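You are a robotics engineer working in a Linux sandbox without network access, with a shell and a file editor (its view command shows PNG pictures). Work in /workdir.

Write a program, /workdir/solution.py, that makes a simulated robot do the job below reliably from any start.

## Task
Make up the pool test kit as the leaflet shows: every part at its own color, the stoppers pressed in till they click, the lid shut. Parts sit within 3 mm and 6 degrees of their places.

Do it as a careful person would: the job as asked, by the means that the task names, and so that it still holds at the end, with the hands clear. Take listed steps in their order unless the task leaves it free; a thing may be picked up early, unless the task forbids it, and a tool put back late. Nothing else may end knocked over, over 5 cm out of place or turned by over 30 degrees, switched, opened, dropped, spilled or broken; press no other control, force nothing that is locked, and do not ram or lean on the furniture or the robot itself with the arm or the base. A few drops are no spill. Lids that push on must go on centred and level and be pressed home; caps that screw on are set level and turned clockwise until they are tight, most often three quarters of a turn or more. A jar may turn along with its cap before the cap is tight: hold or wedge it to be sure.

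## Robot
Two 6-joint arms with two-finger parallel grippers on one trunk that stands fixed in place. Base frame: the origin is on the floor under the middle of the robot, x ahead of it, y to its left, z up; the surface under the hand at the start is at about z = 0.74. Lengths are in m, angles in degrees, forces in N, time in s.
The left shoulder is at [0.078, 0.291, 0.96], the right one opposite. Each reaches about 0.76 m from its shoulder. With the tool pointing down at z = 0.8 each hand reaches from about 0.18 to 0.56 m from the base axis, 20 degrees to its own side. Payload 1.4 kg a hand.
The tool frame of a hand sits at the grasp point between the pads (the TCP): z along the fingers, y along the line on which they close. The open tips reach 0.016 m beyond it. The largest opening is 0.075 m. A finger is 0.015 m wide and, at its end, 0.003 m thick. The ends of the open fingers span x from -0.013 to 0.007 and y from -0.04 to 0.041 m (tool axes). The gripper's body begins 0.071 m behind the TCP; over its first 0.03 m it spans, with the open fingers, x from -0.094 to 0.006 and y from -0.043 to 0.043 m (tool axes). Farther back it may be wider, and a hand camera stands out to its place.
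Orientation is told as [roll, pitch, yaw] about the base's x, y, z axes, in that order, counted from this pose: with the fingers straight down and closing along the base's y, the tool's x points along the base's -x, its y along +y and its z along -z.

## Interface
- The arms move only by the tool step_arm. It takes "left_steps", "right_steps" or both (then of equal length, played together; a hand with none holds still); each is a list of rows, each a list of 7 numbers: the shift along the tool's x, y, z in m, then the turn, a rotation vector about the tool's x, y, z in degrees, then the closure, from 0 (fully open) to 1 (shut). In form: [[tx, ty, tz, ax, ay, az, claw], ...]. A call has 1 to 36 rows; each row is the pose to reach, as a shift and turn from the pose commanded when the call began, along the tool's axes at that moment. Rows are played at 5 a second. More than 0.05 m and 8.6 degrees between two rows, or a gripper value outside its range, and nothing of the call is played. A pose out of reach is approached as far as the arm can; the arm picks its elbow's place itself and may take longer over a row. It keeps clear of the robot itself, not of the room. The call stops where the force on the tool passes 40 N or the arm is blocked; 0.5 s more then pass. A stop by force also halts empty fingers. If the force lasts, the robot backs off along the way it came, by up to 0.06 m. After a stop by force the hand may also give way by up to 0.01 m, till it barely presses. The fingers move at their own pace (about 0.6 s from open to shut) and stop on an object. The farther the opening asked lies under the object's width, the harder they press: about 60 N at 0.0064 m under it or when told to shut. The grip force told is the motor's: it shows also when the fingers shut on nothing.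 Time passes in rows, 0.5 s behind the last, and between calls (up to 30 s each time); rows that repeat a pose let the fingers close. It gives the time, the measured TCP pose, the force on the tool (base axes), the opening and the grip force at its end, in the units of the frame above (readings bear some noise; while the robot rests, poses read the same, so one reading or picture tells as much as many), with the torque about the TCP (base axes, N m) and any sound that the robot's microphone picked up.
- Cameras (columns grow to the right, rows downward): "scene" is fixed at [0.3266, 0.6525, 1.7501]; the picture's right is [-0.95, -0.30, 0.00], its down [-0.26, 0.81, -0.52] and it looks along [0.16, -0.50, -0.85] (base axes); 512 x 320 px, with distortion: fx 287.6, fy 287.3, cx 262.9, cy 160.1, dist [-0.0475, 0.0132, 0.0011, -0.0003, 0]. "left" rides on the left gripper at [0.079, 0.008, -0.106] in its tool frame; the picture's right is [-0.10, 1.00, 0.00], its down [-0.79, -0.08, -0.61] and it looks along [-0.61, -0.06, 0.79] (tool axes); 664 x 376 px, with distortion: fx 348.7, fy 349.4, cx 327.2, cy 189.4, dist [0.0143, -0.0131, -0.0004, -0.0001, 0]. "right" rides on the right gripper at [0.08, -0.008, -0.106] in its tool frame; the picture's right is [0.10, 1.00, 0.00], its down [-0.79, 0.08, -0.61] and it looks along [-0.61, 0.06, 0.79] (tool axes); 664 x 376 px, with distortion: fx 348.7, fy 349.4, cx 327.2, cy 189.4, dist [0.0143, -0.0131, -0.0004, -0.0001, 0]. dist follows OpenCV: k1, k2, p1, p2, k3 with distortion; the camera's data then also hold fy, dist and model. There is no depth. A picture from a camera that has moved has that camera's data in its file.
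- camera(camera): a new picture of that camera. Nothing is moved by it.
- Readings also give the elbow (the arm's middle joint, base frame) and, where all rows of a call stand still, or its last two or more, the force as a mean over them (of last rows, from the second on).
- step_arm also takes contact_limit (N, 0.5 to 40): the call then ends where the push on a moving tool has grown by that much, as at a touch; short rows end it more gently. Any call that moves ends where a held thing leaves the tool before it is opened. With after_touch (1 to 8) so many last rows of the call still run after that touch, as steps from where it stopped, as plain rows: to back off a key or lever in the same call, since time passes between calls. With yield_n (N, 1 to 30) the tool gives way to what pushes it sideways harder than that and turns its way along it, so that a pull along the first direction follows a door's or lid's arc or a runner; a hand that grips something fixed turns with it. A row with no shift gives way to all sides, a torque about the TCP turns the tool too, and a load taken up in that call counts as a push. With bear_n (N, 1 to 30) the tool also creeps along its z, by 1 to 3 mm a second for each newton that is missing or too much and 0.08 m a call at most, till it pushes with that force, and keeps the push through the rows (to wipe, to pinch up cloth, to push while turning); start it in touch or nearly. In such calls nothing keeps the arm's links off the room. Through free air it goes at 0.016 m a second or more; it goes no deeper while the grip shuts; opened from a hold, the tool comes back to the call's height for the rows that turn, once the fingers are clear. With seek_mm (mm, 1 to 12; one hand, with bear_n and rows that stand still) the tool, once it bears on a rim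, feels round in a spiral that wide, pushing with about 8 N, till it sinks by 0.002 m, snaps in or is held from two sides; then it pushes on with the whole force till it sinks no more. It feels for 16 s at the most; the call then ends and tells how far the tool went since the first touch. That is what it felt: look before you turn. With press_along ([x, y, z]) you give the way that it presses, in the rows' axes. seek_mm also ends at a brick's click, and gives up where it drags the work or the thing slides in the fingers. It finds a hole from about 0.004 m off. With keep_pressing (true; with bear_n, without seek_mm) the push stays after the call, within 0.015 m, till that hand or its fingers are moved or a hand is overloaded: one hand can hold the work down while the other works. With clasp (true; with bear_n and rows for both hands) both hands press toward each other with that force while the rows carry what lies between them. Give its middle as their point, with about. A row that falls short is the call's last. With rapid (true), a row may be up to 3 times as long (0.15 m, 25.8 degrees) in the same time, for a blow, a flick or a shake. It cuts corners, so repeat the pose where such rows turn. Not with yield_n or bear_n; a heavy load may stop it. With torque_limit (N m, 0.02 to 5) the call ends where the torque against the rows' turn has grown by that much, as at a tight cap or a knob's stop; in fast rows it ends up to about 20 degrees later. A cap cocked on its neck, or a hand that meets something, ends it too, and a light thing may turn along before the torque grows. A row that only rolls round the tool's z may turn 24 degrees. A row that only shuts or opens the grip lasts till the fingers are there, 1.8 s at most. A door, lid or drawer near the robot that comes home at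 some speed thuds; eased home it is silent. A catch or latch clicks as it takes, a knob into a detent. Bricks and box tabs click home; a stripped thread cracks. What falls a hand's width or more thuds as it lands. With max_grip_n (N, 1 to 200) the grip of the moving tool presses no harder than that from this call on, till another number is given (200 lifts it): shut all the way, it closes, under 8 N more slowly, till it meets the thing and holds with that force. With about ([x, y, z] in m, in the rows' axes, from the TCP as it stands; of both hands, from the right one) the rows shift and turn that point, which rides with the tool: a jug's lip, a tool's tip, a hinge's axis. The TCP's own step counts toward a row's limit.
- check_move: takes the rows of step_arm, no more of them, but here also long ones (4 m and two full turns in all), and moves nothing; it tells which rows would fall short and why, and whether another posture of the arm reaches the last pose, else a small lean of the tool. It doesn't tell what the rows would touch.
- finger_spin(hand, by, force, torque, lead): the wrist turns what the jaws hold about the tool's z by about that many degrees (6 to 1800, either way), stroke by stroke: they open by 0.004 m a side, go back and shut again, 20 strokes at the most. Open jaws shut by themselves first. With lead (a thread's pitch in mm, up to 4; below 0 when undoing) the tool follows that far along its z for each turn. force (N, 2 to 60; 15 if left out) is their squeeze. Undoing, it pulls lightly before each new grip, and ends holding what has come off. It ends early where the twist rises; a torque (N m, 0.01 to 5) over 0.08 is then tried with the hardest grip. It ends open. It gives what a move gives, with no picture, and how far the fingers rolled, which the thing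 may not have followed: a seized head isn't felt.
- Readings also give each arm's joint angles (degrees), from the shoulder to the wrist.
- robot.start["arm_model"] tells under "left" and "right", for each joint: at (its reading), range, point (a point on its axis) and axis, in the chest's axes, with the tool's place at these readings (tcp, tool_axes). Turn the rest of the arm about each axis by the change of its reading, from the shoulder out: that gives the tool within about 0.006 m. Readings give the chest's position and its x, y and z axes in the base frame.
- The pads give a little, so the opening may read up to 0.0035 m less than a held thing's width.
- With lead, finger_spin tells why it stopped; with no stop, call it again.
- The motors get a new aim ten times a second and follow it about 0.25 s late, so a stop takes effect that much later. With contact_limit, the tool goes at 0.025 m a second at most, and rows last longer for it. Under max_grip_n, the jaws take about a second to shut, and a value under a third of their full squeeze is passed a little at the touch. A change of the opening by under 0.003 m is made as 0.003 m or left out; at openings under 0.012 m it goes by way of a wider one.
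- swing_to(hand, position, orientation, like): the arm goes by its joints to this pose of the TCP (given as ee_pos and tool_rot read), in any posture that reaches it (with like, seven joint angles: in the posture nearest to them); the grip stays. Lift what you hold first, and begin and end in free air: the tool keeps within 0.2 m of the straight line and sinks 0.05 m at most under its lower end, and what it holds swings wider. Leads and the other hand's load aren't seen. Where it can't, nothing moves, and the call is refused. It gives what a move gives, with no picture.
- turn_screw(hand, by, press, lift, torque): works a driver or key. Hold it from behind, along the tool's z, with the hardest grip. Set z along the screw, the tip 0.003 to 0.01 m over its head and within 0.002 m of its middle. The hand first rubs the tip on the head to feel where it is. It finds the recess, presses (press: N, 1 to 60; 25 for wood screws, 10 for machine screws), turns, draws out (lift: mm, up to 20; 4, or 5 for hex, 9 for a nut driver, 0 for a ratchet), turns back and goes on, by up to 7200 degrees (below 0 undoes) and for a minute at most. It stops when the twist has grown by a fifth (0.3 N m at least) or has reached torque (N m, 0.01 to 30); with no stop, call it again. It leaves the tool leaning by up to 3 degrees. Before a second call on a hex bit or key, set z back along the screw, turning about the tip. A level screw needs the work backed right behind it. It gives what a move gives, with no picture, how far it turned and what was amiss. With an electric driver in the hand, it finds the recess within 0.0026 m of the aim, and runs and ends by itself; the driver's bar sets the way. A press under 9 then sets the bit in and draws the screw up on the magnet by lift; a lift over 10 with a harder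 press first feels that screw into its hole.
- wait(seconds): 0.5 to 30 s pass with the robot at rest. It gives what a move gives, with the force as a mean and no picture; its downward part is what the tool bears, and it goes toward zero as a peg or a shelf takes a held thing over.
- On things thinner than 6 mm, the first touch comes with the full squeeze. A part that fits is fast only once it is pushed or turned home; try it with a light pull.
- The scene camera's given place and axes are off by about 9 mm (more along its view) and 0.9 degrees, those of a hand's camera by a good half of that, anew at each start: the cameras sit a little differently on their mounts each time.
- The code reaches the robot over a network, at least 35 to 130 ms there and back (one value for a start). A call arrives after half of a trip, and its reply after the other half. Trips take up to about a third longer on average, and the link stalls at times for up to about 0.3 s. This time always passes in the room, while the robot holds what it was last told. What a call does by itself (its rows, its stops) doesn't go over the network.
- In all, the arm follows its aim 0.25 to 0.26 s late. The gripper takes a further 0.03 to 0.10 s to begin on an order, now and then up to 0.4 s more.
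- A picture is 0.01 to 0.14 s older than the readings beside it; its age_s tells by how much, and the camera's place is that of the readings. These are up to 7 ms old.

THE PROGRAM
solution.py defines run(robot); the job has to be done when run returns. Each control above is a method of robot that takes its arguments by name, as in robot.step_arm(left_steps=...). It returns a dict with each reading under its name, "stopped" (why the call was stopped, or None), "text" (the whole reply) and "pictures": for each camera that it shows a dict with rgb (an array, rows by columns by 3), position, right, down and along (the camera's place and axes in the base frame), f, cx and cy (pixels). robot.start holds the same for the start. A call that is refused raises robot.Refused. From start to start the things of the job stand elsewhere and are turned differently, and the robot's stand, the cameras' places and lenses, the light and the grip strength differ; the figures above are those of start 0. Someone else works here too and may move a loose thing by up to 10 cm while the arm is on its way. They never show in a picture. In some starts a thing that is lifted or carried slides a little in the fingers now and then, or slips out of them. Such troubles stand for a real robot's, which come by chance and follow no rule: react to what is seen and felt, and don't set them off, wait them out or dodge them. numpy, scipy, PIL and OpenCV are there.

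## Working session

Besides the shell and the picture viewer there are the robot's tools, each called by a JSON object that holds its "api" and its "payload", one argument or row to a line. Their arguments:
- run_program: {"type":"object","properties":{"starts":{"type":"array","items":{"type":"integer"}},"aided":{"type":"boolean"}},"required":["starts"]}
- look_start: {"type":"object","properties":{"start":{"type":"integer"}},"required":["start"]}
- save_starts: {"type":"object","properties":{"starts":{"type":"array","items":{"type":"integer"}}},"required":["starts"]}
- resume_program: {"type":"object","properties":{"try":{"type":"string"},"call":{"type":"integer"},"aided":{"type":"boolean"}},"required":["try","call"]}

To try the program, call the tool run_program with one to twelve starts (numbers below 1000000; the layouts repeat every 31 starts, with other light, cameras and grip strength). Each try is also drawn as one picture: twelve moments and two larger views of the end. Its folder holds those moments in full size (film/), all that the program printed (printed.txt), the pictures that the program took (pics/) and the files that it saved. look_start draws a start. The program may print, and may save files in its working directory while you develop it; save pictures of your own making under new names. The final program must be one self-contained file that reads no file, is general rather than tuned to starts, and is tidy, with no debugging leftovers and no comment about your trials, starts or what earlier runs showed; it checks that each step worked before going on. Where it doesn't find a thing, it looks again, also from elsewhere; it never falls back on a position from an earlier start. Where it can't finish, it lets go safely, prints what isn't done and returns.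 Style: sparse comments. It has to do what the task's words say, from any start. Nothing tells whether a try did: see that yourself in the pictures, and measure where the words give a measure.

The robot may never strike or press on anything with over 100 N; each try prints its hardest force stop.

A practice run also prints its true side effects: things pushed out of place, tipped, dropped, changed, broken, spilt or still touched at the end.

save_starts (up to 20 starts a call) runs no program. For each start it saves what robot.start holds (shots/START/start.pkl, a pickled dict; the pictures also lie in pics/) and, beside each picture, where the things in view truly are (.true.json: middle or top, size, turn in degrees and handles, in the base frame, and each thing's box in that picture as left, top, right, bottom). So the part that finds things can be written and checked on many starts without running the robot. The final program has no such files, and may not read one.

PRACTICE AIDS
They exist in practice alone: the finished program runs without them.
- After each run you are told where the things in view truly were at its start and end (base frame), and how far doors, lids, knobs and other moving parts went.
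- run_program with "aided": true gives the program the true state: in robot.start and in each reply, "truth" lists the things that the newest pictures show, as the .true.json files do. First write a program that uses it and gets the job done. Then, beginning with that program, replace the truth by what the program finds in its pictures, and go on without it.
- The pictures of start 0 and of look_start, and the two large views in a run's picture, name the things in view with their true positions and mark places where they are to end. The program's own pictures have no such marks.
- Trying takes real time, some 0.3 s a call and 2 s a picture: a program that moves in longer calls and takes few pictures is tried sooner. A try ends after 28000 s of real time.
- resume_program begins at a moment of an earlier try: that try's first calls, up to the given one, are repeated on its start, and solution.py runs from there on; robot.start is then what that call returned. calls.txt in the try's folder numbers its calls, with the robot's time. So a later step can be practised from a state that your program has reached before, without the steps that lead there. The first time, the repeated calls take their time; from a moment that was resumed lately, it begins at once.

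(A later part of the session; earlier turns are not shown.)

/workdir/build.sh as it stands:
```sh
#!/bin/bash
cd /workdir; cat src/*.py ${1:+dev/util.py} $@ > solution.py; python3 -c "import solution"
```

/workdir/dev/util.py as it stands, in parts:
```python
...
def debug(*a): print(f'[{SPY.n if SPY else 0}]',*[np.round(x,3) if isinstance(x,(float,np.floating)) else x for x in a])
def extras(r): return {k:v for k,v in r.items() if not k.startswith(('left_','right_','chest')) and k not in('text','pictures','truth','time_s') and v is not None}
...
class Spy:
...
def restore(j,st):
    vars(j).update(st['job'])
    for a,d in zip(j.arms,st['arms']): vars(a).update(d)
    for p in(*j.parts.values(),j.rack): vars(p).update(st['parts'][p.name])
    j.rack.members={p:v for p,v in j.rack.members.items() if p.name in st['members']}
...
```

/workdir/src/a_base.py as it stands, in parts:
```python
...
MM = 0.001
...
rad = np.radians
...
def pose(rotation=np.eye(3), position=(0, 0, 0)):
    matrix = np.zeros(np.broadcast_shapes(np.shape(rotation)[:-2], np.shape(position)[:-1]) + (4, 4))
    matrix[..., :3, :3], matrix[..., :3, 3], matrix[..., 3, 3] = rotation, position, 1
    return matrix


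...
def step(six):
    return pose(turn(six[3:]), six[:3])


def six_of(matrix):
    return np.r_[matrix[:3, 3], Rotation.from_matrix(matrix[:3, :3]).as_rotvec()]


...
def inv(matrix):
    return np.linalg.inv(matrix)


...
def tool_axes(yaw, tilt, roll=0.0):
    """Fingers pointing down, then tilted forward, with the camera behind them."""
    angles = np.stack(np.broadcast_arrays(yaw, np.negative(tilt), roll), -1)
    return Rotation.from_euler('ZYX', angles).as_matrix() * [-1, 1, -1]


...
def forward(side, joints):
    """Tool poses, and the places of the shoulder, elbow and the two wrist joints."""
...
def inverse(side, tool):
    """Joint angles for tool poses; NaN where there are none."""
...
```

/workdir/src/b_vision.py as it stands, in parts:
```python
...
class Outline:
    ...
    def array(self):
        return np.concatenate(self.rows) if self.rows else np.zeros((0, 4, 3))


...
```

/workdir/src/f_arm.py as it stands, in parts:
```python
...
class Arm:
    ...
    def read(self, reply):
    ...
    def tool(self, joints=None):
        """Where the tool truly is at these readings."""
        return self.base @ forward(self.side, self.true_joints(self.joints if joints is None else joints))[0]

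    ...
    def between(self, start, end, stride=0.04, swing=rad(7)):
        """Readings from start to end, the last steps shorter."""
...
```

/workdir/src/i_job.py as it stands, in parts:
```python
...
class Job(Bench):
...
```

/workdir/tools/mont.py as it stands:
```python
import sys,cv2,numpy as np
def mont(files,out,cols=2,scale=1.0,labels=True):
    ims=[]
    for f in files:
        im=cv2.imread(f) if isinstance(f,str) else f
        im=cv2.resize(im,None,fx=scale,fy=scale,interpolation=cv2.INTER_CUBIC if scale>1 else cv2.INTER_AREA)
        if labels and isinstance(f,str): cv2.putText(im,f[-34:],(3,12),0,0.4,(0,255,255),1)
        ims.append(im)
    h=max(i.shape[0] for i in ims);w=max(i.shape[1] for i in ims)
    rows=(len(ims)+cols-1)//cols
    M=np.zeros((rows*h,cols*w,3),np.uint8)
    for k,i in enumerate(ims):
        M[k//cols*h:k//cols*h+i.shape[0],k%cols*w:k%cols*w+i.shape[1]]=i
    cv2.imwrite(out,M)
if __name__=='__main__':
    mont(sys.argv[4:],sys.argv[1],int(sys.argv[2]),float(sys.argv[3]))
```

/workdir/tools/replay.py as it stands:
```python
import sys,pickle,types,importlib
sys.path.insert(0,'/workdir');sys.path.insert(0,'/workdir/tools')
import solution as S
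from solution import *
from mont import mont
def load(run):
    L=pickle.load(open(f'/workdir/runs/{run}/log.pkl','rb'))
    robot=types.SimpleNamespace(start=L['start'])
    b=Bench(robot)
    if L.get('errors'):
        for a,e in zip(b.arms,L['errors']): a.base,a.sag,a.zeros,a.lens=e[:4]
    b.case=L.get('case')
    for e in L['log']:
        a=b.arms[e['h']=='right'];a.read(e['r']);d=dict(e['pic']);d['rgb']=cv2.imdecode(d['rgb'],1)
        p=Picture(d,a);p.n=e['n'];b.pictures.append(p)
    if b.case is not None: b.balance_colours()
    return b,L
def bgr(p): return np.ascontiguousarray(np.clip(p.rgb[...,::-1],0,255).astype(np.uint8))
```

View /workdir/v/m.png

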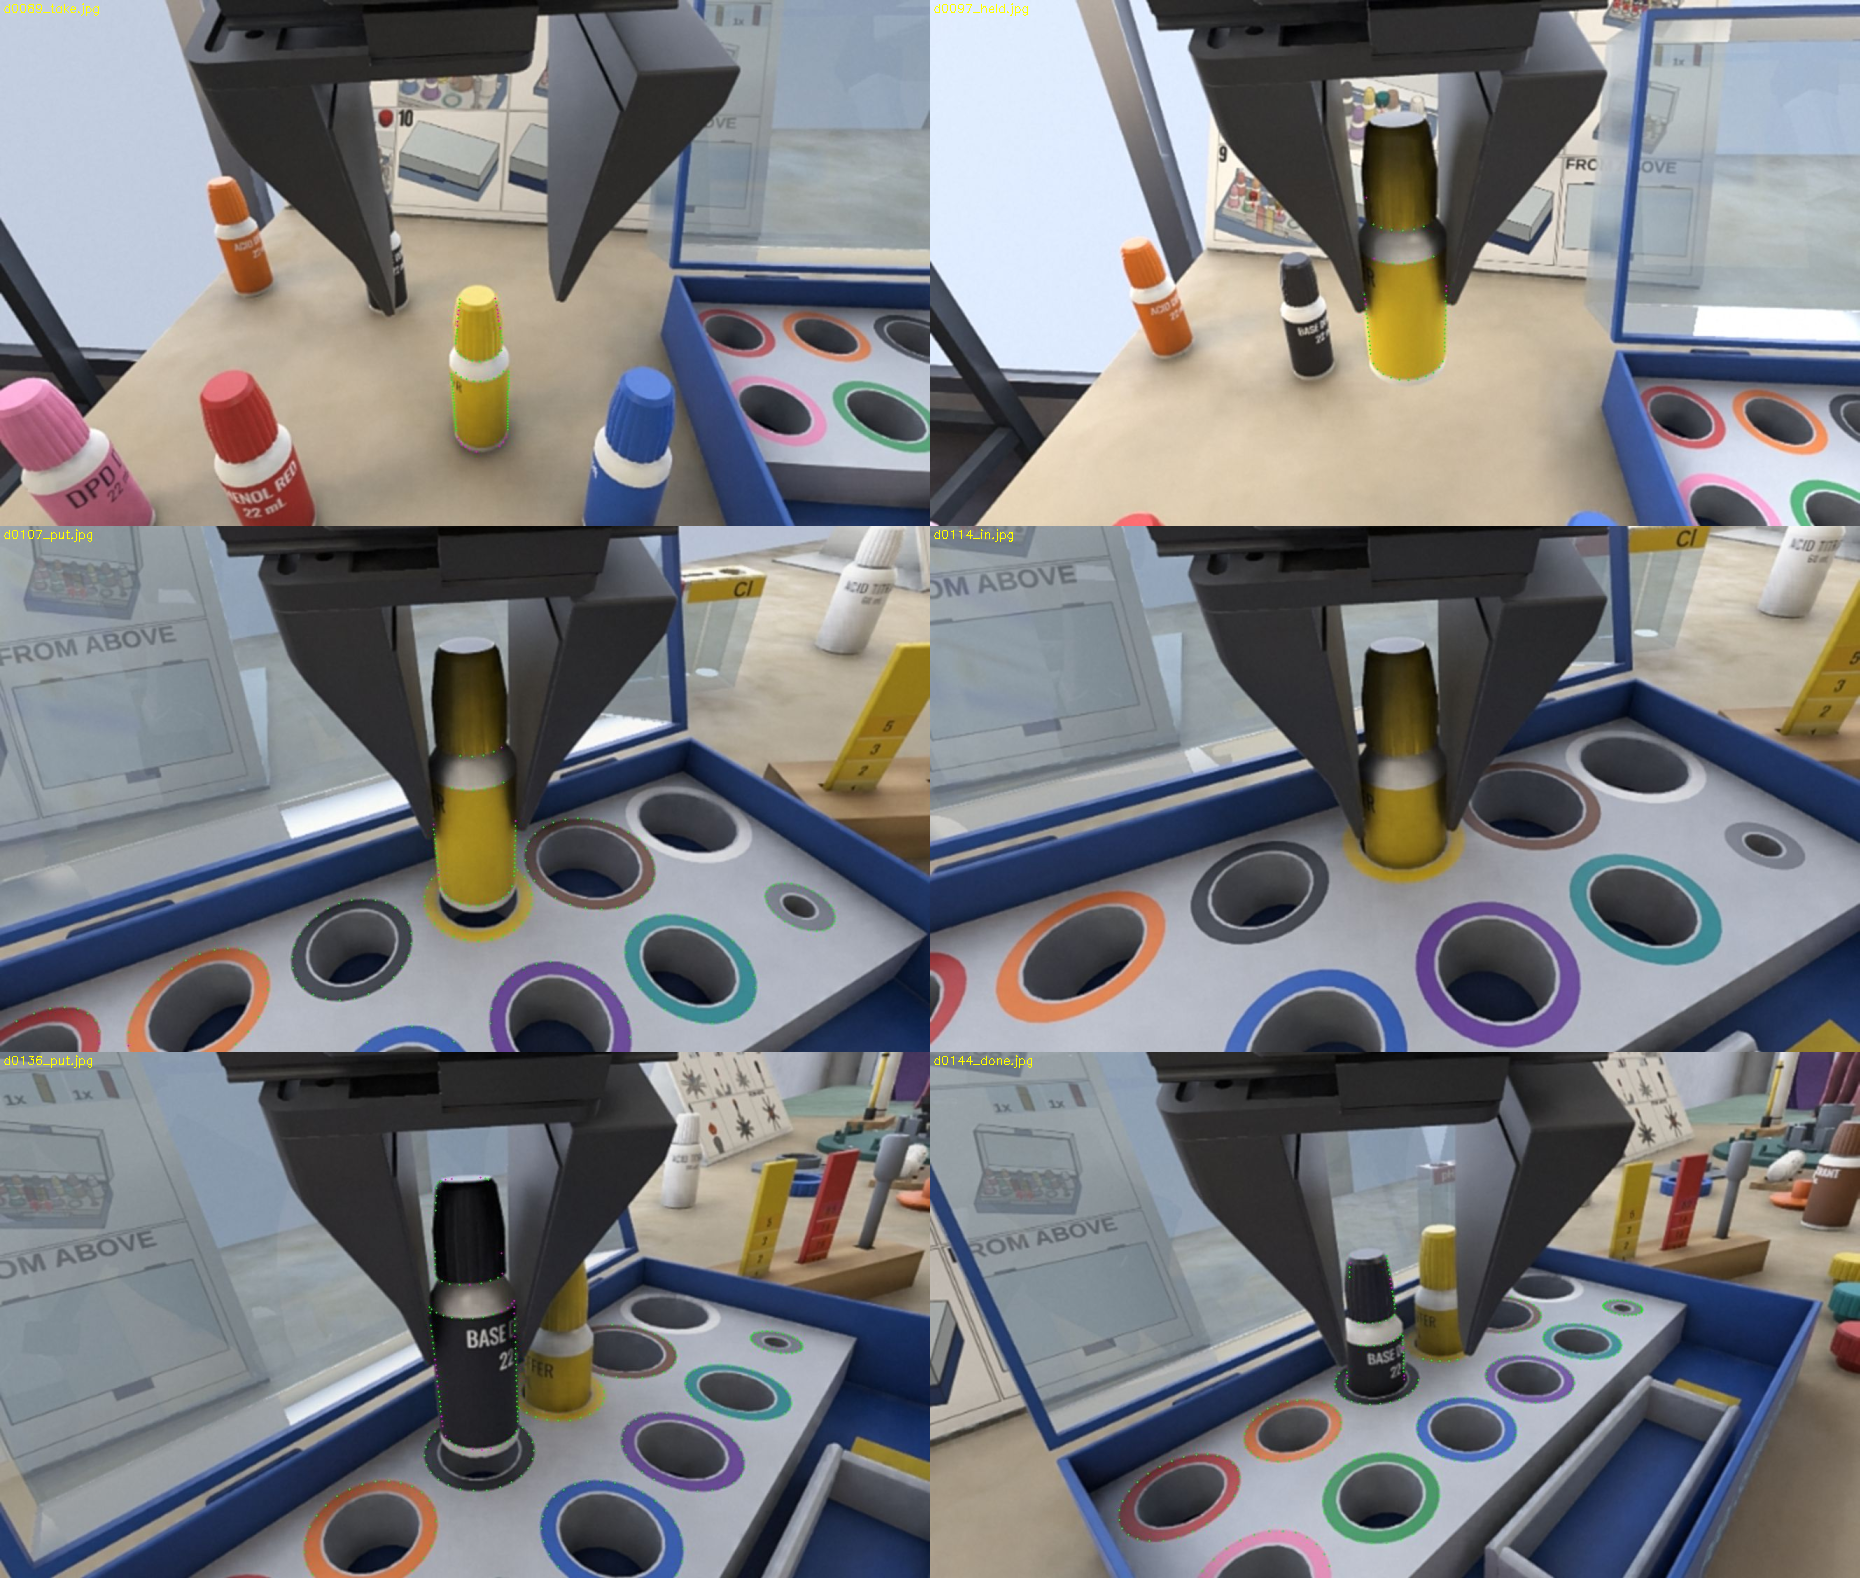

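```bash
cd /workdir/tools && cat > m1.py <<'EOF'
from replay import *
np.set_printoptions(precision=2,suppress=True,linewidth=200)
L=pickle.load(open(f'../runs/{sys.argv[1]}/log.pkl','rb'))
a=Arm(types.SimpleNamespace(start=L['start']),sys.argv[2]);prev=None
for n,k,kw,r in L['moves']:
    a.read(r);q=a.joints;T=forward(a.side,q)[0]
    if prev is not None:
        rows=kw.get(a.name+'_steps')
        want=prev[1]
        if rows: want=prev[1]@step(np.r_[rows[-1][:3],rad(rows[-1][3:6])])
        if rows or np.abs(q-prev[0]).max()>2e-4:
            print(n,k[:4],len(rows or []),'cmd',(want[:3,3]-prev[1][:3,3])*1e3,'miss',(T[:3,3]-want[:3,3])*1e3,'dq',np.degrees(inverse(a.side,want)-prev[0]),'qmiss',np.degrees(q-inverse(a.side,want)))
    prev=q,T
EOF
python3 m1.py 011_start0 left
```

```text
88 wait 0 cmd [0. 0. 0.] miss [ 0.13  0.07 -0.34] dq [ 0.  0. -0.  0.  0.  0.] qmiss [ 0.01  0.06  0.   -0.06 -0.    0.01]
90 step 8 cmd [ 36.85   3.36 -81.29] miss [ 1.62 -0.93  0.8 ] dq [ -0.52  15.    -3.02 -12.52   0.32  -0.27] qmiss [-0.19  0.2  -0.58  0.43  0.09 -0.03]
91 step 2 cmd [-1.62  0.93 -0.8 ] miss [ 3.09 -0.02  0.95] dq [ 0.19 -0.2   0.58 -0.43 -0.09  0.03] qmiss [-0.11  0.2  -0.54 -0.01  0.1  -0.04]
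92 step 2 cmd [-3.09  0.02 -0.95] miss [-1.47 -0.27 -3.24] dq [ 0.11 -0.2   0.54  0.01 -0.1   0.04] qmiss [ 0.03  0.19  0.52 -0.62 -0.01 -0.25]
93 step 2 cmd [1.47 0.27 3.24] miss [-0.53 -0.54 -1.51] dq [-0.03 -0.19 -0.52  0.62  0.01  0.25] qmiss [-0.07  0.14  0.15 -0.19  0.09 -0.24]
94 step 2 cmd [-0.  0. -0.] miss [1.15 0.53 1.14] dq [ 0. -0.  0. -0. -0.  0.] qmiss [-0.08 -0.02 -0.25  0.12  0.26  0.22]
95 step 9 cmd [ -0.13  -0.28 110.27] miss [-2.13  0.15 -2.79] dq [  0.09  -9.63 -11.73  21.41  -0.33  -0.02] qmiss [ 0.1   0.25  0.16  0.23 -0.08  0.01]
96 wait 0 cmd [0. 0. 0.] miss [-0.   -0.    0.05] dq [-0.  0.  0. -0.  0. -0.] qmiss [-0.   -0.05  0.07 -0.07  0.   -0.  ]
98 step 13 cmd [  52.69 -267.48    2.16] miss [0.32 2.23 5.43] dq [-31.76  27.21 -47.28  22.96   0.09  -0.99] qmiss [ 0.14 -1.59  1.83 -1.07  0.26  0.18]
99 step 6 cmd [ -0.54  -2.48 -61.43] miss [1.53 1.36 2.94] dq [ -0.18   1.35  11.38 -11.89  -0.25  -0.21] qmiss [ 0.18  0.02 -0.69  0.53  0.04  0.16]
100 wait 0 cmd [0. 0. 0.] miss [-0.97 -1.01 -0.96] dq [ 0. -0.  0.  0. -0.  0.] qmiss [-0.17  0.07  0.07  0.01  0.1  -0.02]
102 step 3 cmd [  0.24  -1.25 -20.06] miss [-0.18  0.67 -1.45] dq [-0.09  2.05  0.66 -1.99 -0.06 -0.16] qmiss [ 0.07  0.39 -0.44  0.38 -0.05  0.13]
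103 step 2 cmd [ 0.18 -0.67  1.45] miss [ 1.97 -0.92 -0.63] dq [-0.07 -0.39  0.44 -0.38  0.05 -0.13] qmiss [-0.01  0.81 -1.39  0.61 -0.05  0.16]
104 step 2 cmd [-1.97  0.92  0.63] miss [-2.01  0.39 -6.62] dq [ 0.01 -0.81  1.39 -0.61  0.05 -0.16] qmiss [-0.02  0.68  0.17 -0.11 -0.02 -0.15]
105 step 2 cmd [ 2.01 -0.39  6.62] miss [-0.12 -1.04 -0.67] dq [ 0.02 -0.68 -0.17  0.11  0.02  0.15] qmiss [-0.11 -0.18  0.51 -0.55  0.04 -0.14]
106 wait 0 cmd [0. 0. 0.] miss [-0.31  0.13 -0.46] dq [-0.  0.  0. -0.  0.  0.] qmiss [-0.    0.05 -0.    0.05  0.01 -0.05]
108 step 2 cmd [ 0.94 -0.64 -4.99] miss [ 2.41 -0.64  7.55] dq [-0.01  1.7  -2.17  1.23 -0.1   0.16] qmiss [ 0.02 -0.9   0.07 -0.14  0.1  -0.15]
109 step 2 cmd [-2.41  0.64 -7.55] miss [ 0.   -0.18  2.09] dq [-0.02  0.9  -0.07  0.14 -0.1   0.15] qmiss [ 0.02 -0.25  0.01  0.12 -0.16  0.1 ]
110 step 2 cmd [-0.    0.18 -2.09] miss [-0.97  0.46 -2.09] dq [-0.02  0.25 -0.01 -0.12  0.16 -0.1 ] qmiss [-0.04  0.22  0.03  0.08  0.14  0.08]
111 step 2 cmd [ 0.97 -0.46  2.09] miss [ 0.59  0.53 -1.28] dq [ 0.04 -0.22 -0.03 -0.08 -0.14 -0.08] qmiss [ 0.1   0.3  -0.28  0.06 -0.11  0.12]
112 step 3 cmd [-0.  0.  0.] miss [  0.51  -1.13 -25.1 ] dq [ 0. -0.  0. -0. -0.  0.] qmiss [-0.09  1.14  3.64 -5.28  0.03 -0.23]
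113 wait 0 cmd [0. 0. 0.] miss [ 0.01  0.04 -0.  ] dq [ 0. -0.  0. -0.  0. -0.] qmiss [ 0.    0.   -0.    0.   -0.    0.05]
115 step 2 cmd [0. 0. 0.] miss [-0.64  0.91  1.96] dq [-0. -0.  0. -0.  0. -0.] qmiss [ 0.05 -0.17 -0.14  0.51  0.03  0.05]
116 step 8 cmd [-27.14  10.32  79.68] miss [  3.36  -0.74 -38.67] dq [ -0.08 -12.69   5.29   7.44   0.02  -0.08] qmiss [ 0.09  2.97  3.49 -6.14 -0.08  0.08]
119 step 11 cmd [ 26.37 325.07  35.16] miss [-2.73  0.67  3.51] dq [ 38.58 -14.18  19.76 -20.54  -3.01   7.13] qmiss [ 0.13 -0.43 -0.27  1.14  0.13 -0.15]
120 wait 0 cmd [0. 0. 0.] miss [-0.3  -0.07 -0.28] dq [ 0.  0. -0.  0. -0.  0.] qmiss [ 0.   -0.01  0.07 -0.01 -0.    0.  ]
122 step 9 cmd [ 46.67   8.08 -82.99] miss [0.   0.87 4.77] dq [ -0.58  17.03 -10.15  -7.43   0.08  -0.25] qmiss [ 0.18 -0.8   0.53 -0.22 -0.39  0.27]
123 step 2 cmd [-0.   -0.87 -4.77] miss [ 1.65 -1.3  -0.03] dq [-0.18  0.8  -0.53  0.22  0.39 -0.27] qmiss [-0.1   0.18 -0.28 -0.04 -0.28  0.15]
124 step 2 cmd [-1.65  1.3   0.03] miss [-0.04  0.35 -1.83] dq [ 0.1  -0.18  0.28  0.04  0.28 -0.15] qmiss [-0.03  0.23  0.   -0.19  0.29 -0.24]
125 step 2 cmd [ 0.04 -0.35  1.83] miss [ 1.34 -0.09 -0.34] dq [ 0.03 -0.23 -0.    0.19 -0.29  0.24] qmiss [-0.1   0.2  -0.25 -0.12  0.21 -0.16]
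126 step 2 cmd [0. 0. 0.] miss [-0.07  0.37  0.71] dq [ 0. -0.  0.  0.  0. -0.] qmiss [ 0.07 -0.02 -0.15  0.23 -0.11  0.02]
127 step 9 cmd [ -0.89  -0.76 109.58] miss [-1.71 -1.9  -8.48] dq [ -0.03  -7.   -12.93  20.03  -0.08   0.09] qmiss [-0.18  0.69  0.4  -0.09  0.12 -0.03]
128 wait 0 cmd [0. 0. 0.] miss [0.2  0.1  0.25] dq [-0. -0.  0. -0.  0. -0.] qmiss [ 0.01  0.   -0.04 -0.01 -0.01  0.  ]
130 step 15 cmd [ -46.62 -290.5     9.24] miss [-0.36  0.6   4.97] dq [-31.18  -7.96  10.47   2.41  -7.92  17.91] qmiss [-0.18 -1.04  0.76 -0.47  0.76 -0.18]
131 step 6 cmd [  0.14  -0.76 -60.95] miss [ 0.01 -0.87  2.29] dq [  0.16   3.95   7.33 -10.52  -0.75   0.16] qmiss [-0.07 -0.17 -0.24  0.32 -0.03 -0.16]
132 wait 0 cmd [0. 0. 0.] miss [-0.05 -0.    0.  ] dq [ 0.  0. -0.  0. -0.  0.] qmiss [-0.   -0.01  0.02 -0.01  0.   -0.  ]
134 step 3 cmd [ -0.28   0.99 -19.29] miss [ 0.16 -0.03  0.06] dq [ 0.12  1.36  2.26 -3.64 -0.1   0.13] qmiss [-0.02  0.05 -0.11  0.09  0.07 -0.03]
135 wait 0 cmd [0. 0. 0.] miss [-0.32  0.18 -0.26] dq [ 0. -0.  0. -0.  0. -0.] qmiss [ 0.01 -0.02  0.08 -0.01 -0.    0.01]
137 step 2 cmd [-0.17  1.   -5.13] miss [ 0.29  0.46 -0.28] dq [ 0.05  0.02  1.31 -1.73  0.17  0.02] qmiss [ 0.12  0.29 -0.51  0.53 -0.26  0.32]
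138 step 3 cmd [0. 0. 0.] miss [  3.13  -2.28 -30.77] dq [ 0. -0. -0.  0. -0.  0.] qmiss [  0.39   0.23   9.3  -14.94  -1.66   0.03]
139 wait 0 cmd [0. 0. 0.] miss [ 0.12 -0.71  0.35] dq [ 0.  0. -0. -0. -0.  0.] qmiss [-0.11 -0.02 -0.03 -0.02  0.1  -0.01]
141 step 2 cmd [-0.  0. -0.] miss [-3.07  1.19 -4.72] dq [ 0. -0.  0. -0. -0.  0.] qmiss [-0.06  0.23  0.61 -0.31  0.27  0.11]
142 step 8 cmd [-33.4   28.46  75.86] miss [-13.39   1.92 -29.18] dq [  2.58 -15.37   6.58   9.33  -1.22   2.33] qmiss [-0.46  3.38  0.39  1.06  0.93 -0.2 ]
143 wait 0 cmd [0. 0. 0.] miss [0.   0.05 0.1 ] dq [ 0.  0. -0.  0. -0.  0.] qmiss [ 0.01 -0.01 -0.01  0.02 -0.    0.01]
```

```bash
cd /workdir && python3 - <<'EOF'
import pickle
L=pickle.load(open('runs/011_start0/log.pkl','rb'))
for n,k,kw,r in L['moves']:
    if n in(94,115,116,142): print(n,{a:b for a,b in r.items() if not a.startswith(('right','chest')) and a not in('left_elbow','left_torque','left_joint angles')})
EOF
cat > dev/x3.py <<'EOF'
def run(robot):
    spy=Spy(robot);a=Arm(spy,'left');a.claw=.6
    C=[forward(1,a.joints)[0]]
    def go(qs):
        rows=[six_of(inv(C[0])@forward(1,q)[0]) for q in qs]
        a.read(spy.step_arm(left_steps=[[*map(float,r[:3]),*map(float,np.degrees(r[3:])),a.claw] for r in rows]))
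        C[0]=forward(1,qs[-1])[0]
    out={}
    for name,x,y in(('near',.40,.2),('far',.60,.15)):
        q0=inverse(1,pose(tool_axes(np.arctan2(y-.3,x-.06),rad(25)),(x,y,1.03)))
        go(a.between(inverse(1,C[0]),q0)+[q0]);rec=[]
        def note(tag,q): rec.append((tag,np.degrees(q-q0),np.degrees(a.joints-q0),a.force,np.array(a.reply['left_torque'])))
        note('arrive',q0)
        for k in range(3): go([q0]*2);note('zero',q0)
        for k in range(2): a.read(spy.wait(seconds=2));note('wait',q0)
        s=np.array([1,1,-1,1,1,1])
        for v in [*np.arange(.3,2.5,.3),*np.arange(2.1,-1,-.3)]:
            q=q0+rad(v)*s;go([q]*2);note('loop',q)
        rng=np.random.default_rng(0)
        for amp,n in((0,0),(1.5,2),(1.5,4),(2.5,2)):
          for k in range(5):
            q=q0+rad(rng.uniform(-2,2,6))
            go([q]+[q+rad(amp)*s*(1-i/8)*(-1)**i for i in range(8) for _ in range(n)][:32]+[q]*2);note(f'dith{amp},{n}',q)
        out[name]=rec;print(name,np.degrees(q0))
    pickle.dump(out,open('rec.pkl','wb'))
EOF
./build.sh dev/x3.py
```

```text
94 {'stopped': None, 'time_s': 187.0, 'left_ee_pos': [0.4885, 0.374, 0.7853], 'left_tool_rot': [0.5, -20.3, 11.0], 'left_contact_force': [1.0, -0.2, 0.3], 'left_mean force': [1.75, 0.24, -0.29], 'left_finger_gap': 0.0252, 'left_grip_force': 34.7, "left joints allow a turn about the tool's z of": [120.0, -120.0]}
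115 {'stopped': None, 'time_s': 229.3, 'left_ee_pos': [0.5406, 0.1039, 0.7904], 'left_tool_rot': [0.1, -15.6, -19.7], 'left_contact_force': [1.0, -0.3, 0.4], 'left_mean force': [-0.62, 0.35, 0.0], 'left_finger_gap': 0.0362, 'left_grip_force': 0.1, "left joints allow a turn about the tool's z of": [120.0, -120.0]}
116 {'stopped': None, 'time_s': 231.5, 'left_ee_pos': [0.517, 0.1133, 0.8317], 'left_tool_rot': [0.0, -15.3, -19.7], 'left_contact_force': [2.3, -1.1, -0.3], 'left_finger_gap': 0.0362, 'left_grip_force': 0.1, "left joints allow a turn about the tool's z of": [120.0, -120.0]}
142 {'stopped': None, 'time_s': 283.7, 'left_ee_pos': [0.492, 0.1849, 0.8308], 'left_tool_rot': [0.2, -26.6, -40.1], 'left_contact_force': [3.0, -0.2, -1.0], 'left_finger_gap': 0.0362, 'left_grip_force': 0.1, "left joints allow a turn about the tool's z of": [90.0, -150.0]}
```

{"api": "run_program", "payload": {
  "starts": [0]
}}

```text
start 0: the program crashed; ended at 116 s after 45 calls; force stops 0; side effects: none; picture: runs/012_start0/film.png
truly, at the start (base frame, m): green reagent bottle middle [0.336, 0.347, 0.782], turned 141.0 degrees; red reagent bottle middle [0.437, 0.454, 0.782], turned -66.0 degrees; purple reagent bottle middle [0.326, 0.143, 0.782], turned 30.0 degrees; yellow reagent bottle middle [0.492, 0.375, 0.782], turned 167.0 degrees; black reagent bottle middle [0.593, 0.447, 0.782], turned -20.0 degrees; blue reagent bottle middle [0.448, 0.316, 0.782], turned 129.0 degrees; pink reagent bottle middle [0.429, 0.523, 0.782], turned 13.0 degrees; orange reagent bottle middle [0.607, 0.551, 0.782], turned -2.0 degrees; large brown reagent bottle middle [0.438, -0.341, 0.788], turned 107.0 degrees; large white reagent bottle middle [0.675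, -0.304, 0.788], turned -121.0 degrees; twin comparator block middle [0.691, -0.116, 0.78], turned -106.0 degrees; red color slide middle [0.505, -0.119, 0.79], turned -114.0 degrees; yellow color slide middle [0.526, -0.074, 0.79], turned -114.0 degrees; sample tube middle [0.343, -0.269, 0.778], turned 119.0 degrees; stirrer middle [0.486, -0.166, 0.792], turned -114.0 degrees; red stopper middle [0.389, -0.051, 0.751], turned 92.0 degrees
truly, at the end (base frame, m): green reagent bottle middle [0.336, 0.347, 0.782], turned 141.0 degrees; red reagent bottle middle [0.437, 0.454, 0.782], turned -66.0 degrees; purple reagent bottle middle [0.326, 0.143, 0.782], turned 30.0 degrees; yellow reagent bottle middle [0.492, 0.375, 0.782], turned 167.0 degrees; black reagent bottle middle [0.593, 0.447, 0.782], turned -20.0 degrees; blue reagent bottle middle [0.448, 0.316, 0.782], turned 129.0 degrees; pink reagent bottle middle [0.429, 0.523, 0.782], turned 13.0 degrees; orange reagent bottle middle [0.607, 0.551, 0.782], turned -2.0 degrees; large brown reagent bottle middle [0.438, -0.341, 0.788], turned 107.0 degrees; large white reagent bottle middle [0.675, -0.304, 0.788], turned -121.0 degrees; twin comparator block middle [0.691, -0.116, 0.78], turned -106.0 degrees; red color slide middle [0.505, -0.119, 0.79], turned -114.0 degrees; yellow color slide middle [0.526, -0.074, 0.79], turned -114.0 degrees; sample tube middle [0.343, -0.269, 0.778], turned 119.0 degrees; stirrer middle [0.486, -0.166, 0.792], turned -114.0 degrees; red stopper middle [0.389, -0.051, 0.751], turned 92.0 degrees
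near [-16.39   5.27  -1.44  61.17  -0.     0.  ]
  r = _umath_linalg.det(a, signature=signature)
Traceback (most recent call last):
  File "solution.py", line 1616, in run
    go(a.between(inverse(1,C[0]),q0)+[q0]);rec=[]
       ~~~~~~~~~^^^^^^^^^^^^^^^^^^^^
  File "solution.py", line 1041, in between
    steps = [six_of(inv(a) @ b) for a, b in zip(tools, tools[1:])]
             ~~~~~~^^^^^^^^^^^^
  File "solution.py", line 43, in six_of
    return np.r_[matrix[:3, 3], Rotation.from_matrix(matrix[:3, :3]).as_rotvec()]
                                ~~~~~~~~~~~~~~~~~~~~^^^^^^^^^^^^^^^^
  File "scipy/spatial/transform/_rotation.pyx", line 1159, in scipy.spatial.transform._rotation.Rotation.from_matrix
numpy.linalg.LinAlgError: SVD did not converge
```

```bash
cd /workdir && sed -i "s/('far',.60,.15)/('far',.555,.15)/; s/(x,y,1.03)/(x,y,1.0)/" dev/x3.py && ./build.sh dev/x3.py && python3 -c "
from solution import *
x,y=.555,.15
print(np.degrees(inverse(1,pose(tool_axes(np.arctan2(y-.3,x-.06),rad(25)),(x,y,1.0)))))
x,y=.53,.15
print(np.degrees(inverse(1,pose(tool_axes(np.arctan2(y-.3,x-.06),rad(25)),(x,y,1.0)))))"
```

```text
[-16.86    nan    nan    nan   0.    -0.  ]
[-17.7   40.34 -43.92  68.57   0.    -0.  ]
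```

```bash
cd /workdir && sed -i "s/('far',.555,.15)/('far',.52,.15)/" dev/x3.py && ./build.sh dev/x3.py
```

```text
(no output)
```

{"api": "run_program", "payload": {
  "starts": [0]
}}

```text
start 0: the program crashed; ended at 209 s after 86 calls; force stops 0; side effects: none; picture: runs/013_start0/film.png
truly, at the start (base frame, m): green reagent bottle middle [0.336, 0.347, 0.782], turned 141.0 degrees; red reagent bottle middle [0.437, 0.454, 0.782], turned -66.0 degrees; purple reagent bottle middle [0.326, 0.143, 0.782], turned 30.0 degrees; yellow reagent bottle middle [0.492, 0.375, 0.782], turned 167.0 degrees; black reagent bottle middle [0.593, 0.447, 0.782], turned -20.0 degrees; blue reagent bottle middle [0.448, 0.316, 0.782], turned 129.0 degrees; pink reagent bottle middle [0.429, 0.523, 0.782], turned 13.0 degrees; orange reagent bottle middle [0.607, 0.551, 0.782], turned -2.0 degrees; large brown reagent bottle middle [0.438, -0.341, 0.788], turned 107.0 degrees; large white reagent bottle middle [0.675, -0.304, 0.788], turned -121.0 degrees; twin comparator block middle [0.691, -0.116, 0.78], turned -106.0 degrees; red color slide middle [0.505, -0.119, 0.79], turned -114.0 degrees; yellow color slide middle [0.526, -0.074, 0.79], turned -114.0 degrees; sample tube middle [0.343, -0.269, 0.778], turned 119.0 degrees; stirrer middle [0.486, -0.166, 0.792], turned -114.0 degrees; red stopper middle [0.389, -0.051, 0.751], turned 92.0 degrees
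truly, at the end (base frame, m): green reagent bottle middle [0.336, 0.347, 0.782], turned 141.0 degrees; red reagent bottle middle [0.437, 0.454, 0.782], turned -66.0 degrees; purple reagent bottle middle [0.326, 0.143, 0.782], turned 30.0 degrees; yellow reagent bottle middle [0.492, 0.375, 0.782], turned 167.0 degrees; black reagent bottle middle [0.593, 0.447, 0.782], turned -20.0 degrees; blue reagent bottle middle [0.448, 0.316, 0.782], turned 129.0 degrees; pink reagent bottle middle [0.429, 0.523, 0.782], turned 13.0 degrees; orange reagent bottle middle [0.607, 0.551, 0.782], turned -2.0 degrees; large brown reagent bottle middle [0.438, -0.341, 0.788], turned 107.0 degrees; large white reagent bottle middle [0.675, -0.304, 0.788], turned -121.0 degrees; twin comparator block middle [0.691, -0.116, 0.78], turned -106.0 degrees; red color slide middle [0.505, -0.119, 0.79], turned -114.0 degrees; yellow color slide middle [0.526, -0.074, 0.79], turned -114.0 degrees; sample tube middle [0.343, -0.269, 0.778], turned 119.0 degrees; stirrer middle [0.486, -0.166, 0.792], turned -114.0 degrees; red stopper middle [0.389, -0.051, 0.751], turned 92.0 degrees
near [-16.39   4.53   6.23  54.24  -0.     0.  ]
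Traceback (most recent call last):
  File "solution.py", line 1628, in run
    go([q]+[q+rad(amp)*s*(1-i/8)*(-1)**i for i in range(8) for _ in range(n)][:32]+[q]*2);note(f'dith{amp},{n}',q)
    ~~^^^^^^^^^^^^^^^^^^^^^^^^^^^^^^^^^^^^^^^^^^^^^^^^^^^^^^^^^^^^^^^^^^^^^^^^^^^^^^^^^^^
  File "solution.py", line 1611, in go
    a.read(spy.step_arm(left_steps=[[*map(float,r[:3]),*map(float,np.degrees(r[3:])),a.claw] for r in rows]))
           ~~~~~~~~~~~~^^^^^^^^^^^^^^^^^^^^^^^^^^^^^^^^^^^^^^^^^^^^^^^^^^^^^^^^^^^^^^^^^^^^^^^^^^^^^^^^^^^^^
  File "solution.py", line 1571, in call
    s.n+=1; r=getattr(s.r,k)(**kw)
              ~~~~~~~~~~~~~~^^^^^^
Refused: row 4 steps farther than a row can; nothing moved
```

```bash
cd /workdir && python3 - <<'EOF'
import pickle,numpy as np
np.set_printoptions(precision=2,suppress=True,linewidth=200,floatmode='fixed')
o=pickle.load(open('runs/013_start0/rec.pkl','rb'))
for k,rec in o.items():
    print(k)
    for tag,c,m,f,t in rec: print(f'{tag:10s} {c[1]:5.1f}',m-c,f)
EOF
```

```text
Traceback (most recent call last):
  File "<stdin>", line 3, in <module>
FileNotFoundError: [Errno 2] No such file or directory: 'runs/013_start0/rec.pkl'
```

```bash
cd /workdir && sed -i "s/(2.5,2))/(1.0,1),(1.0,2))/" dev/x3.py && sed -i "s/^        out\[name\]=rec;/        out[name]=rec;pickle.dump(out,open('rec.pkl','wb'));/" dev/x3.py && ./build.sh dev/x3.py
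```

```text
(no output)
```

{"api": "run_program", "payload": {
  "starts": [0],
  "aided": true
}}

```text
start 0: the program ran to its end; ended at 259 s after 100 calls; force stops 0; side effects: none; picture: runs/014_start0/film.png
truly, at the start (base frame, m): green reagent bottle middle [0.336, 0.347, 0.782], turned 141.0 degrees; red reagent bottle middle [0.437, 0.454, 0.782], turned -66.0 degrees; purple reagent bottle middle [0.326, 0.143, 0.782], turned 30.0 degrees; yellow reagent bottle middle [0.492, 0.375, 0.782], turned 167.0 degrees; black reagent bottle middle [0.593, 0.447, 0.782], turned -20.0 degrees; blue reagent bottle middle [0.448, 0.316, 0.782], turned 129.0 degrees; pink reagent bottle middle [0.429, 0.523, 0.782], turned 13.0 degrees; orange reagent bottle middle [0.607, 0.551, 0.782], turned -2.0 degrees; large brown reagent bottle middle [0.438, -0.341, 0.788], turned 107.0 degrees; large white reagent bottle middle [0.675, -0.304, 0.788], turned -121.0 degrees; twin comparator block middle [0.691, -0.116, 0.78], turned -106.0 degrees; red color slide middle [0.505, -0.119, 0.79], turned -114.0 degrees; yellow color slide middle [0.526, -0.074, 0.79], turned -114.0 degrees; sample tube middle [0.343, -0.269, 0.778], turned 119.0 degrees; stirrer middle [0.486, -0.166, 0.792], turned -114.0 degrees; red stopper middle [0.389, -0.051, 0.751], turned 92.0 degrees
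truly, at the end (base frame, m): green reagent bottle middle [0.336, 0.347, 0.782], turned 141.0 degrees; red reagent bottle middle [0.437, 0.454, 0.782], turned -66.0 degrees; purple reagent bottle middle [0.326, 0.143, 0.782], turned 30.0 degrees; yellow reagent bottle middle [0.492, 0.375, 0.782], turned 167.0 degrees; black reagent bottle middle [0.593, 0.447, 0.782], turned -20.0 degrees; blue reagent bottle middle [0.448, 0.316, 0.782], turned 129.0 degrees; pink reagent bottle middle [0.429, 0.523, 0.782], turned 13.0 degrees; orange reagent bottle middle [0.607, 0.551, 0.782], turned -2.0 degrees; large brown reagent bottle middle [0.438, -0.341, 0.788], turned 107.0 degrees; large white reagent bottle middle [0.675, -0.304, 0.788], turned -121.0 degrees; twin comparator block middle [0.691, -0.116, 0.78], turned -106.0 degrees; red color slide middle [0.505, -0.119, 0.79], turned -114.0 degrees; yellow color slide middle [0.526, -0.074, 0.79], turned -114.0 degrees; sample tube middle [0.343, -0.269, 0.778], turned 119.0 degrees; stirrer middle [0.486, -0.166, 0.792], turned -114.0 degrees; red stopper middle [0.389, -0.051, 0.751], turned 92.0 degrees
near [-16.39   4.53   6.23  54.24  -0.     0.  ]
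far [-18.06  36.9  -38.13  66.23   0.    -0.  ]
```

```bash
cd /workdir && python3 - <<'EOF'
import pickle,numpy as np
np.set_printoptions(precision=2,suppress=True,linewidth=200,floatmode='fixed')
o=pickle.load(open('runs/014_start0/rec.pkl','rb'))
for k,rec in o.items():
    print(k)
    for tag,c,m,f,t in rec: print(f'{tag:10s} {c[1]:5.1f}',m-c,f.round(0)[[0,2]])
EOF
```

```text
near
arrive       0.0 [ 0.48  0.14 -0.08  0.24 -0.19  0.18] [-5.00 -4.00]
zero         0.0 [ 0.41  0.14 -0.09  0.25 -0.13  0.11] [-0.00 -1.00]
zero         0.0 [ 0.41  0.15 -0.10  0.25 -0.13  0.11] [-1.00 -0.00]
zero         0.0 [ 0.41  0.15 -0.10  0.25 -0.13  0.11] [ 0.00 -1.00]
wait         0.0 [ 0.41  0.15 -0.11  0.26 -0.13  0.11] [-1.00 -1.00]
wait         0.0 [ 0.41  0.16 -0.12  0.27 -0.13  0.12] [-2.00  0.00]
loop         0.3 [ 0.29  0.08 -0.35  0.36 -0.28  0.08] [-5.00 -3.00]
loop         0.6 [ 0.30 -0.32  0.15 -0.04 -0.42  0.12] [2.00 2.00]
loop         0.9 [ 0.12 -0.32  0.26  0.06 -0.39  0.13] [-2.00 -1.00]
loop         1.2 [-0.02 -0.14  0.17  0.05 -0.18  0.08] [-2.00 -1.00]
loop         1.5 [ 0.02 -0.30  0.34 -0.21 -0.33 -0.04] [-1.00 -0.00]
loop         1.8 [-0.02 -0.36  0.48 -0.35 -0.28 -0.03] [-2.00 -2.00]
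loop         2.1 [ 0.07 -0.63  0.81 -0.67 -0.30 -0.01] [-0.00 -0.00]
loop         2.4 [ 0.09 -0.24  0.33 -0.10 -0.42  0.10] [0.00 1.00]
loop         2.1 [ 0.18  0.08 -0.01  0.28 -0.09  0.29] [ 0.00 -1.00]
loop         1.8 [ 0.13  0.15  0.19 -0.13  0.15  0.30] [1.00 1.00]
loop         1.5 [ 0.23  0.17  0.06  0.19 -0.01  0.40] [2.00 1.00]
loop         1.2 [ 0.28 -0.13  0.57 -0.27  0.19  0.41] [2.00 1.00]
loop         0.9 [0.30 0.29 0.14 0.15 0.27 0.40] [-5.00 -3.00]
loop         0.6 [ 0.30  0.52 -0.19  0.36  0.09  0.32] [0.00 1.00]
loop         0.3 [0.36 0.06 0.26 0.03 0.29 0.19] [1.00 0.00]
loop        -0.0 [ 0.31  0.28 -0.06  0.28  0.06  0.40] [1.00 0.00]
loop        -0.3 [ 0.28 -0.01  0.16  0.15  0.16  0.24] [-1.00 -1.00]
loop        -0.6 [ 0.10  0.26 -0.13  0.37  0.18  0.23] [-1.00 -2.00]
loop        -0.9 [ 0.09  0.00 -0.03  0.18  0.30  0.09] [1.00 1.00]
dith0,0     -0.9 [-0.16 -0.18  0.45  0.21 -0.12 -0.34] [ 0.00 -1.00]
dith0,0      0.9 [-0.01 -0.46 -0.02 -0.20 -0.11  0.53] [-1.00  1.00]
dith0,0     -1.9 [-0.03 -0.07  0.12  0.19 -0.23 -0.07] [ 1.00 -0.00]
dith0,0     -0.3 [ 0.29 -0.34  0.40  0.38  0.03 -0.03] [-1.00 -1.00]
dith0,0     -0.5 [-0.37 -0.12  0.18 -0.36  0.13  0.02] [0.00 1.00]
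dith1.5,2   -0.4 [-0.10  0.04  0.10  0.08  0.05 -0.27] [ 1.00 -1.00]
dith1.5,2    1.6 [-0.03  0.32 -0.20  0.21 -0.09 -0.04] [ 0.00 -0.00]
dith1.5,2   -0.6 [ 0.11  0.19 -0.16  0.24 -0.07 -0.20] [ 0.00 -1.00]
dith1.5,2    1.3 [-0.06  0.11  0.25 -0.04  0.05 -0.12] [-0.00  0.00]
dith1.5,2   -1.4 [ 0.23 -0.03  0.26  0.06 -0.18  0.16] [-1.00  0.00]
dith1.5,4   -1.2 [ 0.38  0.30 -0.23  0.16 -0.21 -0.07] [1.00 0.00]
dith1.5,4    1.8 [ 0.19 -0.10  0.40 -0.06 -0.09  0.10] [-3.00 -2.00]
dith1.5,4    1.8 [-0.07 -0.02  0.43 -0.04 -0.09 -0.06] [ 0.00 -1.00]
dith1.5,4   -0.2 [ 0.27  0.13 -0.16  0.17 -0.10 -0.06] [2.00 1.00]
dith1.5,4    0.9 [-0.09  0.33 -0.24  0.11  0.07 -0.02] [ 0.00 -1.00]
dith1.0,1    1.9 [ 0.20  0.22  0.01 -0.01 -0.12  0.20] [ 0.00 -0.00]
dith1.0,1    1.9 [ 0.19  0.12 -0.32  0.35 -0.03 -0.00] [-0.00 -0.00]
dith1.0,1    1.7 [-0.21  0.07  0.14 -0.02  0.11 -0.09] [1.00 0.00]
dith1.0,1    0.9 [ 0.01 -0.15 -0.05  0.21 -0.04  0.12] [0.00 0.00]
dith1.0,1    0.1 [ 0.05 -0.06  0.50 -0.21  0.01 -0.08] [-0.00 -1.00]
dith1.0,2   -0.3 [ 0.03 -0.06  0.40 -0.23 -0.15  0.14] [0.00 1.00]
dith1.0,2   -1.1 [-0.07  0.11  0.05 -0.07  0.04  0.01] [ 0.00 -0.00]
dith1.0,2    0.2 [ 0.16  0.07 -0.21  0.24 -0.28  0.12] [ 0.00 -1.00]
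dith1.0,2   -0.5 [ 0.15  0.08  0.37 -0.25 -0.21 -0.06] [ 0.00 -0.00]
dith1.0,2    1.6 [ 0.17 -0.25  0.37  0.08 -0.18  0.31] [-0.00  0.00]
far
arrive       0.0 [-0.11 -0.32  0.15 -0.08 -0.21  0.03] [-9.00 -4.00]
zero         0.0 [-0.11 -0.20 -0.05 -0.05 -0.21  0.03] [-3.00 -2.00]
zero         0.0 [-0.11 -0.20 -0.05 -0.05 -0.21  0.03] [-2.00 -2.00]
zero         0.0 [-0.11 -0.20 -0.05 -0.05 -0.21  0.03] [-2.00 -1.00]
wait         0.0 [-0.12 -0.20 -0.06 -0.04 -0.21  0.02] [-2.00 -1.00]
wait         0.0 [-0.12 -0.19 -0.07 -0.04 -0.21  0.02] [-3.00 -2.00]
loop         0.3 [-0.22 -0.18 -0.11  0.09 -0.03 -0.18] [-11.00  -5.00]
loop         0.6 [-0.56 -0.35  0.46 -0.21  0.02 -0.28] [-11.00  -4.00]
loop         0.9 [-0.26 -0.42  0.25 -0.24 -0.12 -0.39] [-4.00 -2.00]
loop         1.2 [-0.13  0.16 -0.83  0.55 -0.33 -0.19] [-2.00 -1.00]
loop         1.5 [-0.23  0.08 -0.44  0.29 -0.11 -0.10] [ 1.00 -0.00]
loop         1.8 [-0.06 -0.09 -0.27  0.13 -0.27 -0.04] [-4.00 -1.00]
loop         2.1 [-0.14  0.16 -0.80  0.34 -0.20  0.01] [-3.00 -1.00]
loop         2.4 [-0.15 -0.10 -0.13 -0.14  0.10 -0.01] [-2.00 -1.00]
loop         2.1 [ 0.05  0.36 -0.28 -0.08 -0.01  0.09] [2.00 1.00]
loop         1.8 [ 0.09  0.73 -0.67  0.34  0.28  0.20] [2.00 1.00]
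loop         1.5 [ 0.25  0.59 -0.45  0.43  0.15  0.12] [2.00 0.00]
loop         1.2 [ 0.16  0.18  0.16 -0.06  0.08  0.23] [2.00 0.00]
loop         0.9 [ 0.24  0.51 -0.19  0.27  0.02  0.18] [-1.00 -1.00]
loop         0.6 [ 0.26  0.29  0.26 -0.16  0.19  0.11] [3.00 2.00]
loop         0.3 [ 0.23  0.46 -0.01 -0.00 -0.01  0.20] [12.00  4.00]
loop         0.0 [ 0.03  0.52 -0.30  0.28  0.20  0.21] [10.00  4.00]
loop        -0.3 [ 0.15  0.53 -0.29  0.22  0.02  0.20] [-2.00 -2.00]
loop        -0.6 [ 0.05  0.27 -0.47  0.29  0.16  0.11] [5.00 2.00]
loop        -0.9 [ 0.03  0.65 -0.92  0.72  0.41  0.02] [ 0.00 -0.00]
dith0,0     -0.9 [-0.10  0.54 -1.27  1.05 -0.06 -0.04] [2.00 0.00]
dith0,0      0.9 [ 0.04 -0.66  0.12  0.47 -0.09  0.17] [-1.00 -1.00]
dith0,0     -1.9 [ 0.03  0.43 -0.64  1.01  0.02 -0.07] [4.00 2.00]
dith0,0     -0.3 [ 0.16 -0.78  0.80 -0.12  0.12 -0.21] [-2.00 -0.00]
dith0,0     -0.5 [-0.27 -0.16 -0.42  0.13  0.02 -0.19] [1.00 0.00]
dith1.5,2   -0.4 [ 0.02 -0.36  0.51 -0.24 -0.25  0.16] [-3.00 -2.00]
dith1.5,2    1.6 [ 0.13  0.07 -0.23  0.29 -0.13  0.20] [-2.00 -1.00]
dith1.5,2   -0.6 [-0.02  0.28 -0.57  0.42  0.01 -0.16] [-0.00  1.00]
dith1.5,2    1.3 [-0.17 -0.15  0.19 -0.11  0.07  0.05] [-2.00 -1.00]
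dith1.5,2   -1.4 [ 0.13  0.40 -0.16  0.05 -0.02  0.09] [-2.00 -1.00]
dith1.5,4   -1.2 [ 0.04  0.50 -0.55  0.28 -0.03  0.01] [ 1.00 -0.00]
dith1.5,4    1.8 [ 0.17  0.03  0.22 -0.07  0.05  0.16] [ 1.00 -1.00]
dith1.5,4    1.8 [-0.12  0.38 -0.07  0.05  0.11 -0.08] [2.00 1.00]
dith1.5,4   -0.2 [-0.13 -0.35  0.82 -0.43 -0.13  0.00] [-3.00 -1.00]
dith1.5,4    0.9 [-0.09 -0.34  0.88 -0.43  0.04  0.15] [-1.00 -1.00]
dith1.0,1    1.9 [-0.08 -0.08  0.04  0.17 -0.04 -0.13] [0.00 0.00]
dith1.0,1    1.9 [-0.04  0.18 -0.39  0.27  0.01  0.14] [-1.00 -1.00]
dith1.0,1    1.7 [ 0.06  0.14 -0.26  0.16 -0.21 -0.00] [ 1.00 -0.00]
dith1.0,1    0.9 [-0.07  0.07 -0.32  0.16  0.11  0.06] [0.00 1.00]
dith1.0,1    0.1 [-0.08  0.05  0.12 -0.03  0.14 -0.03] [-2.00 -1.00]
dith1.0,2   -0.3 [-0.11 -0.09  0.71 -0.42  0.07 -0.16] [1.00 0.00]
dith1.0,2   -1.1 [-0.02 -0.27  0.27 -0.25  0.07  0.08] [8.00 4.00]
dith1.0,2    0.2 [-0.05  0.01 -0.02  0.16 -0.07 -0.10] [10.00  4.00]
dith1.0,2   -0.5 [-0.05 -0.19  0.03  0.11 -0.09  0.06] [-4.00 -2.00]
dith1.0,2    1.6 [-0.09  0.09 -0.18  0.29  0.05 -0.01] [-2.00 -1.00]
```

```bash
cd /workdir && cat > dev/x4.py <<'EOF'
def run(robot):
    L=pickle.load(open('/workdir/runs/011_start0/log.pkl','rb'))
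    spy=Spy(robot,111);j=Job(types.SimpleNamespace(start=L['start']));restore(j,pickle.loads(L['marks'][86]))
    a=j.arms[0];a.robot=spy;a.read(robot.start);a.claw=1
    P0=a.tool()[:3,3].copy();t=[robot.start['time_s']]
    def rel(tag,moves,**kw):
        R=a.tool()[:3,:3]
        if 'bear_n' in kw: kw['press_along']=[float(v) for v in -R[2]]
        a.read(spy.step_arm(left_steps=[[*map(float,np.array(m)*MM@R),0,0,0,1] for m in moves],**kw))
        e=extras(a.reply);e={k[-20:]:v for k,v in e.items() if 'allow' not in k}
        debug(tag,(a.tool()[:3,3]-P0)*1e3,a.force,round(a.reply['time_s']-t[0],1),e);t[0]=a.reply['time_s']
    z=lambda *v:[(0,0,x) for x in v]
    rel('down26',z(-6,-12,-18,-24,-26,-26))
    for k in range(4): rel('down4',z(-4,-4))
    rel('up16',z(8,16,16));rel('up10',z(10,10))
    rel('bear5',z(0,0,0),bear_n=5);rel('zero',z(0,0))
    for k in range(3): rel('up10',z(10,10))
    rel('limit',z(-10,-20,-30,-40,-50,-60),contact_limit=4);rel('zero',z(0,0))
    for k in range(3): rel('up10',z(10,10))
    d=P0+[0,.003,.002]-a.tool()[:3,3];rel('back',[d*1e3*[0,0,1],d*1e3,d*1e3])
    rel('limit',z(-5,-10,-15,-20,-25,-30),contact_limit=4);rel('zero',z(0,0))
    rel('seek',z(0,0,0),bear_n=5,seek_mm=5);rel('zero',z(0,0))
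    for k in range(4): rel('up10',z(10,10))
EOF
./build.sh dev/x4.py
```

```text
(no output)
```

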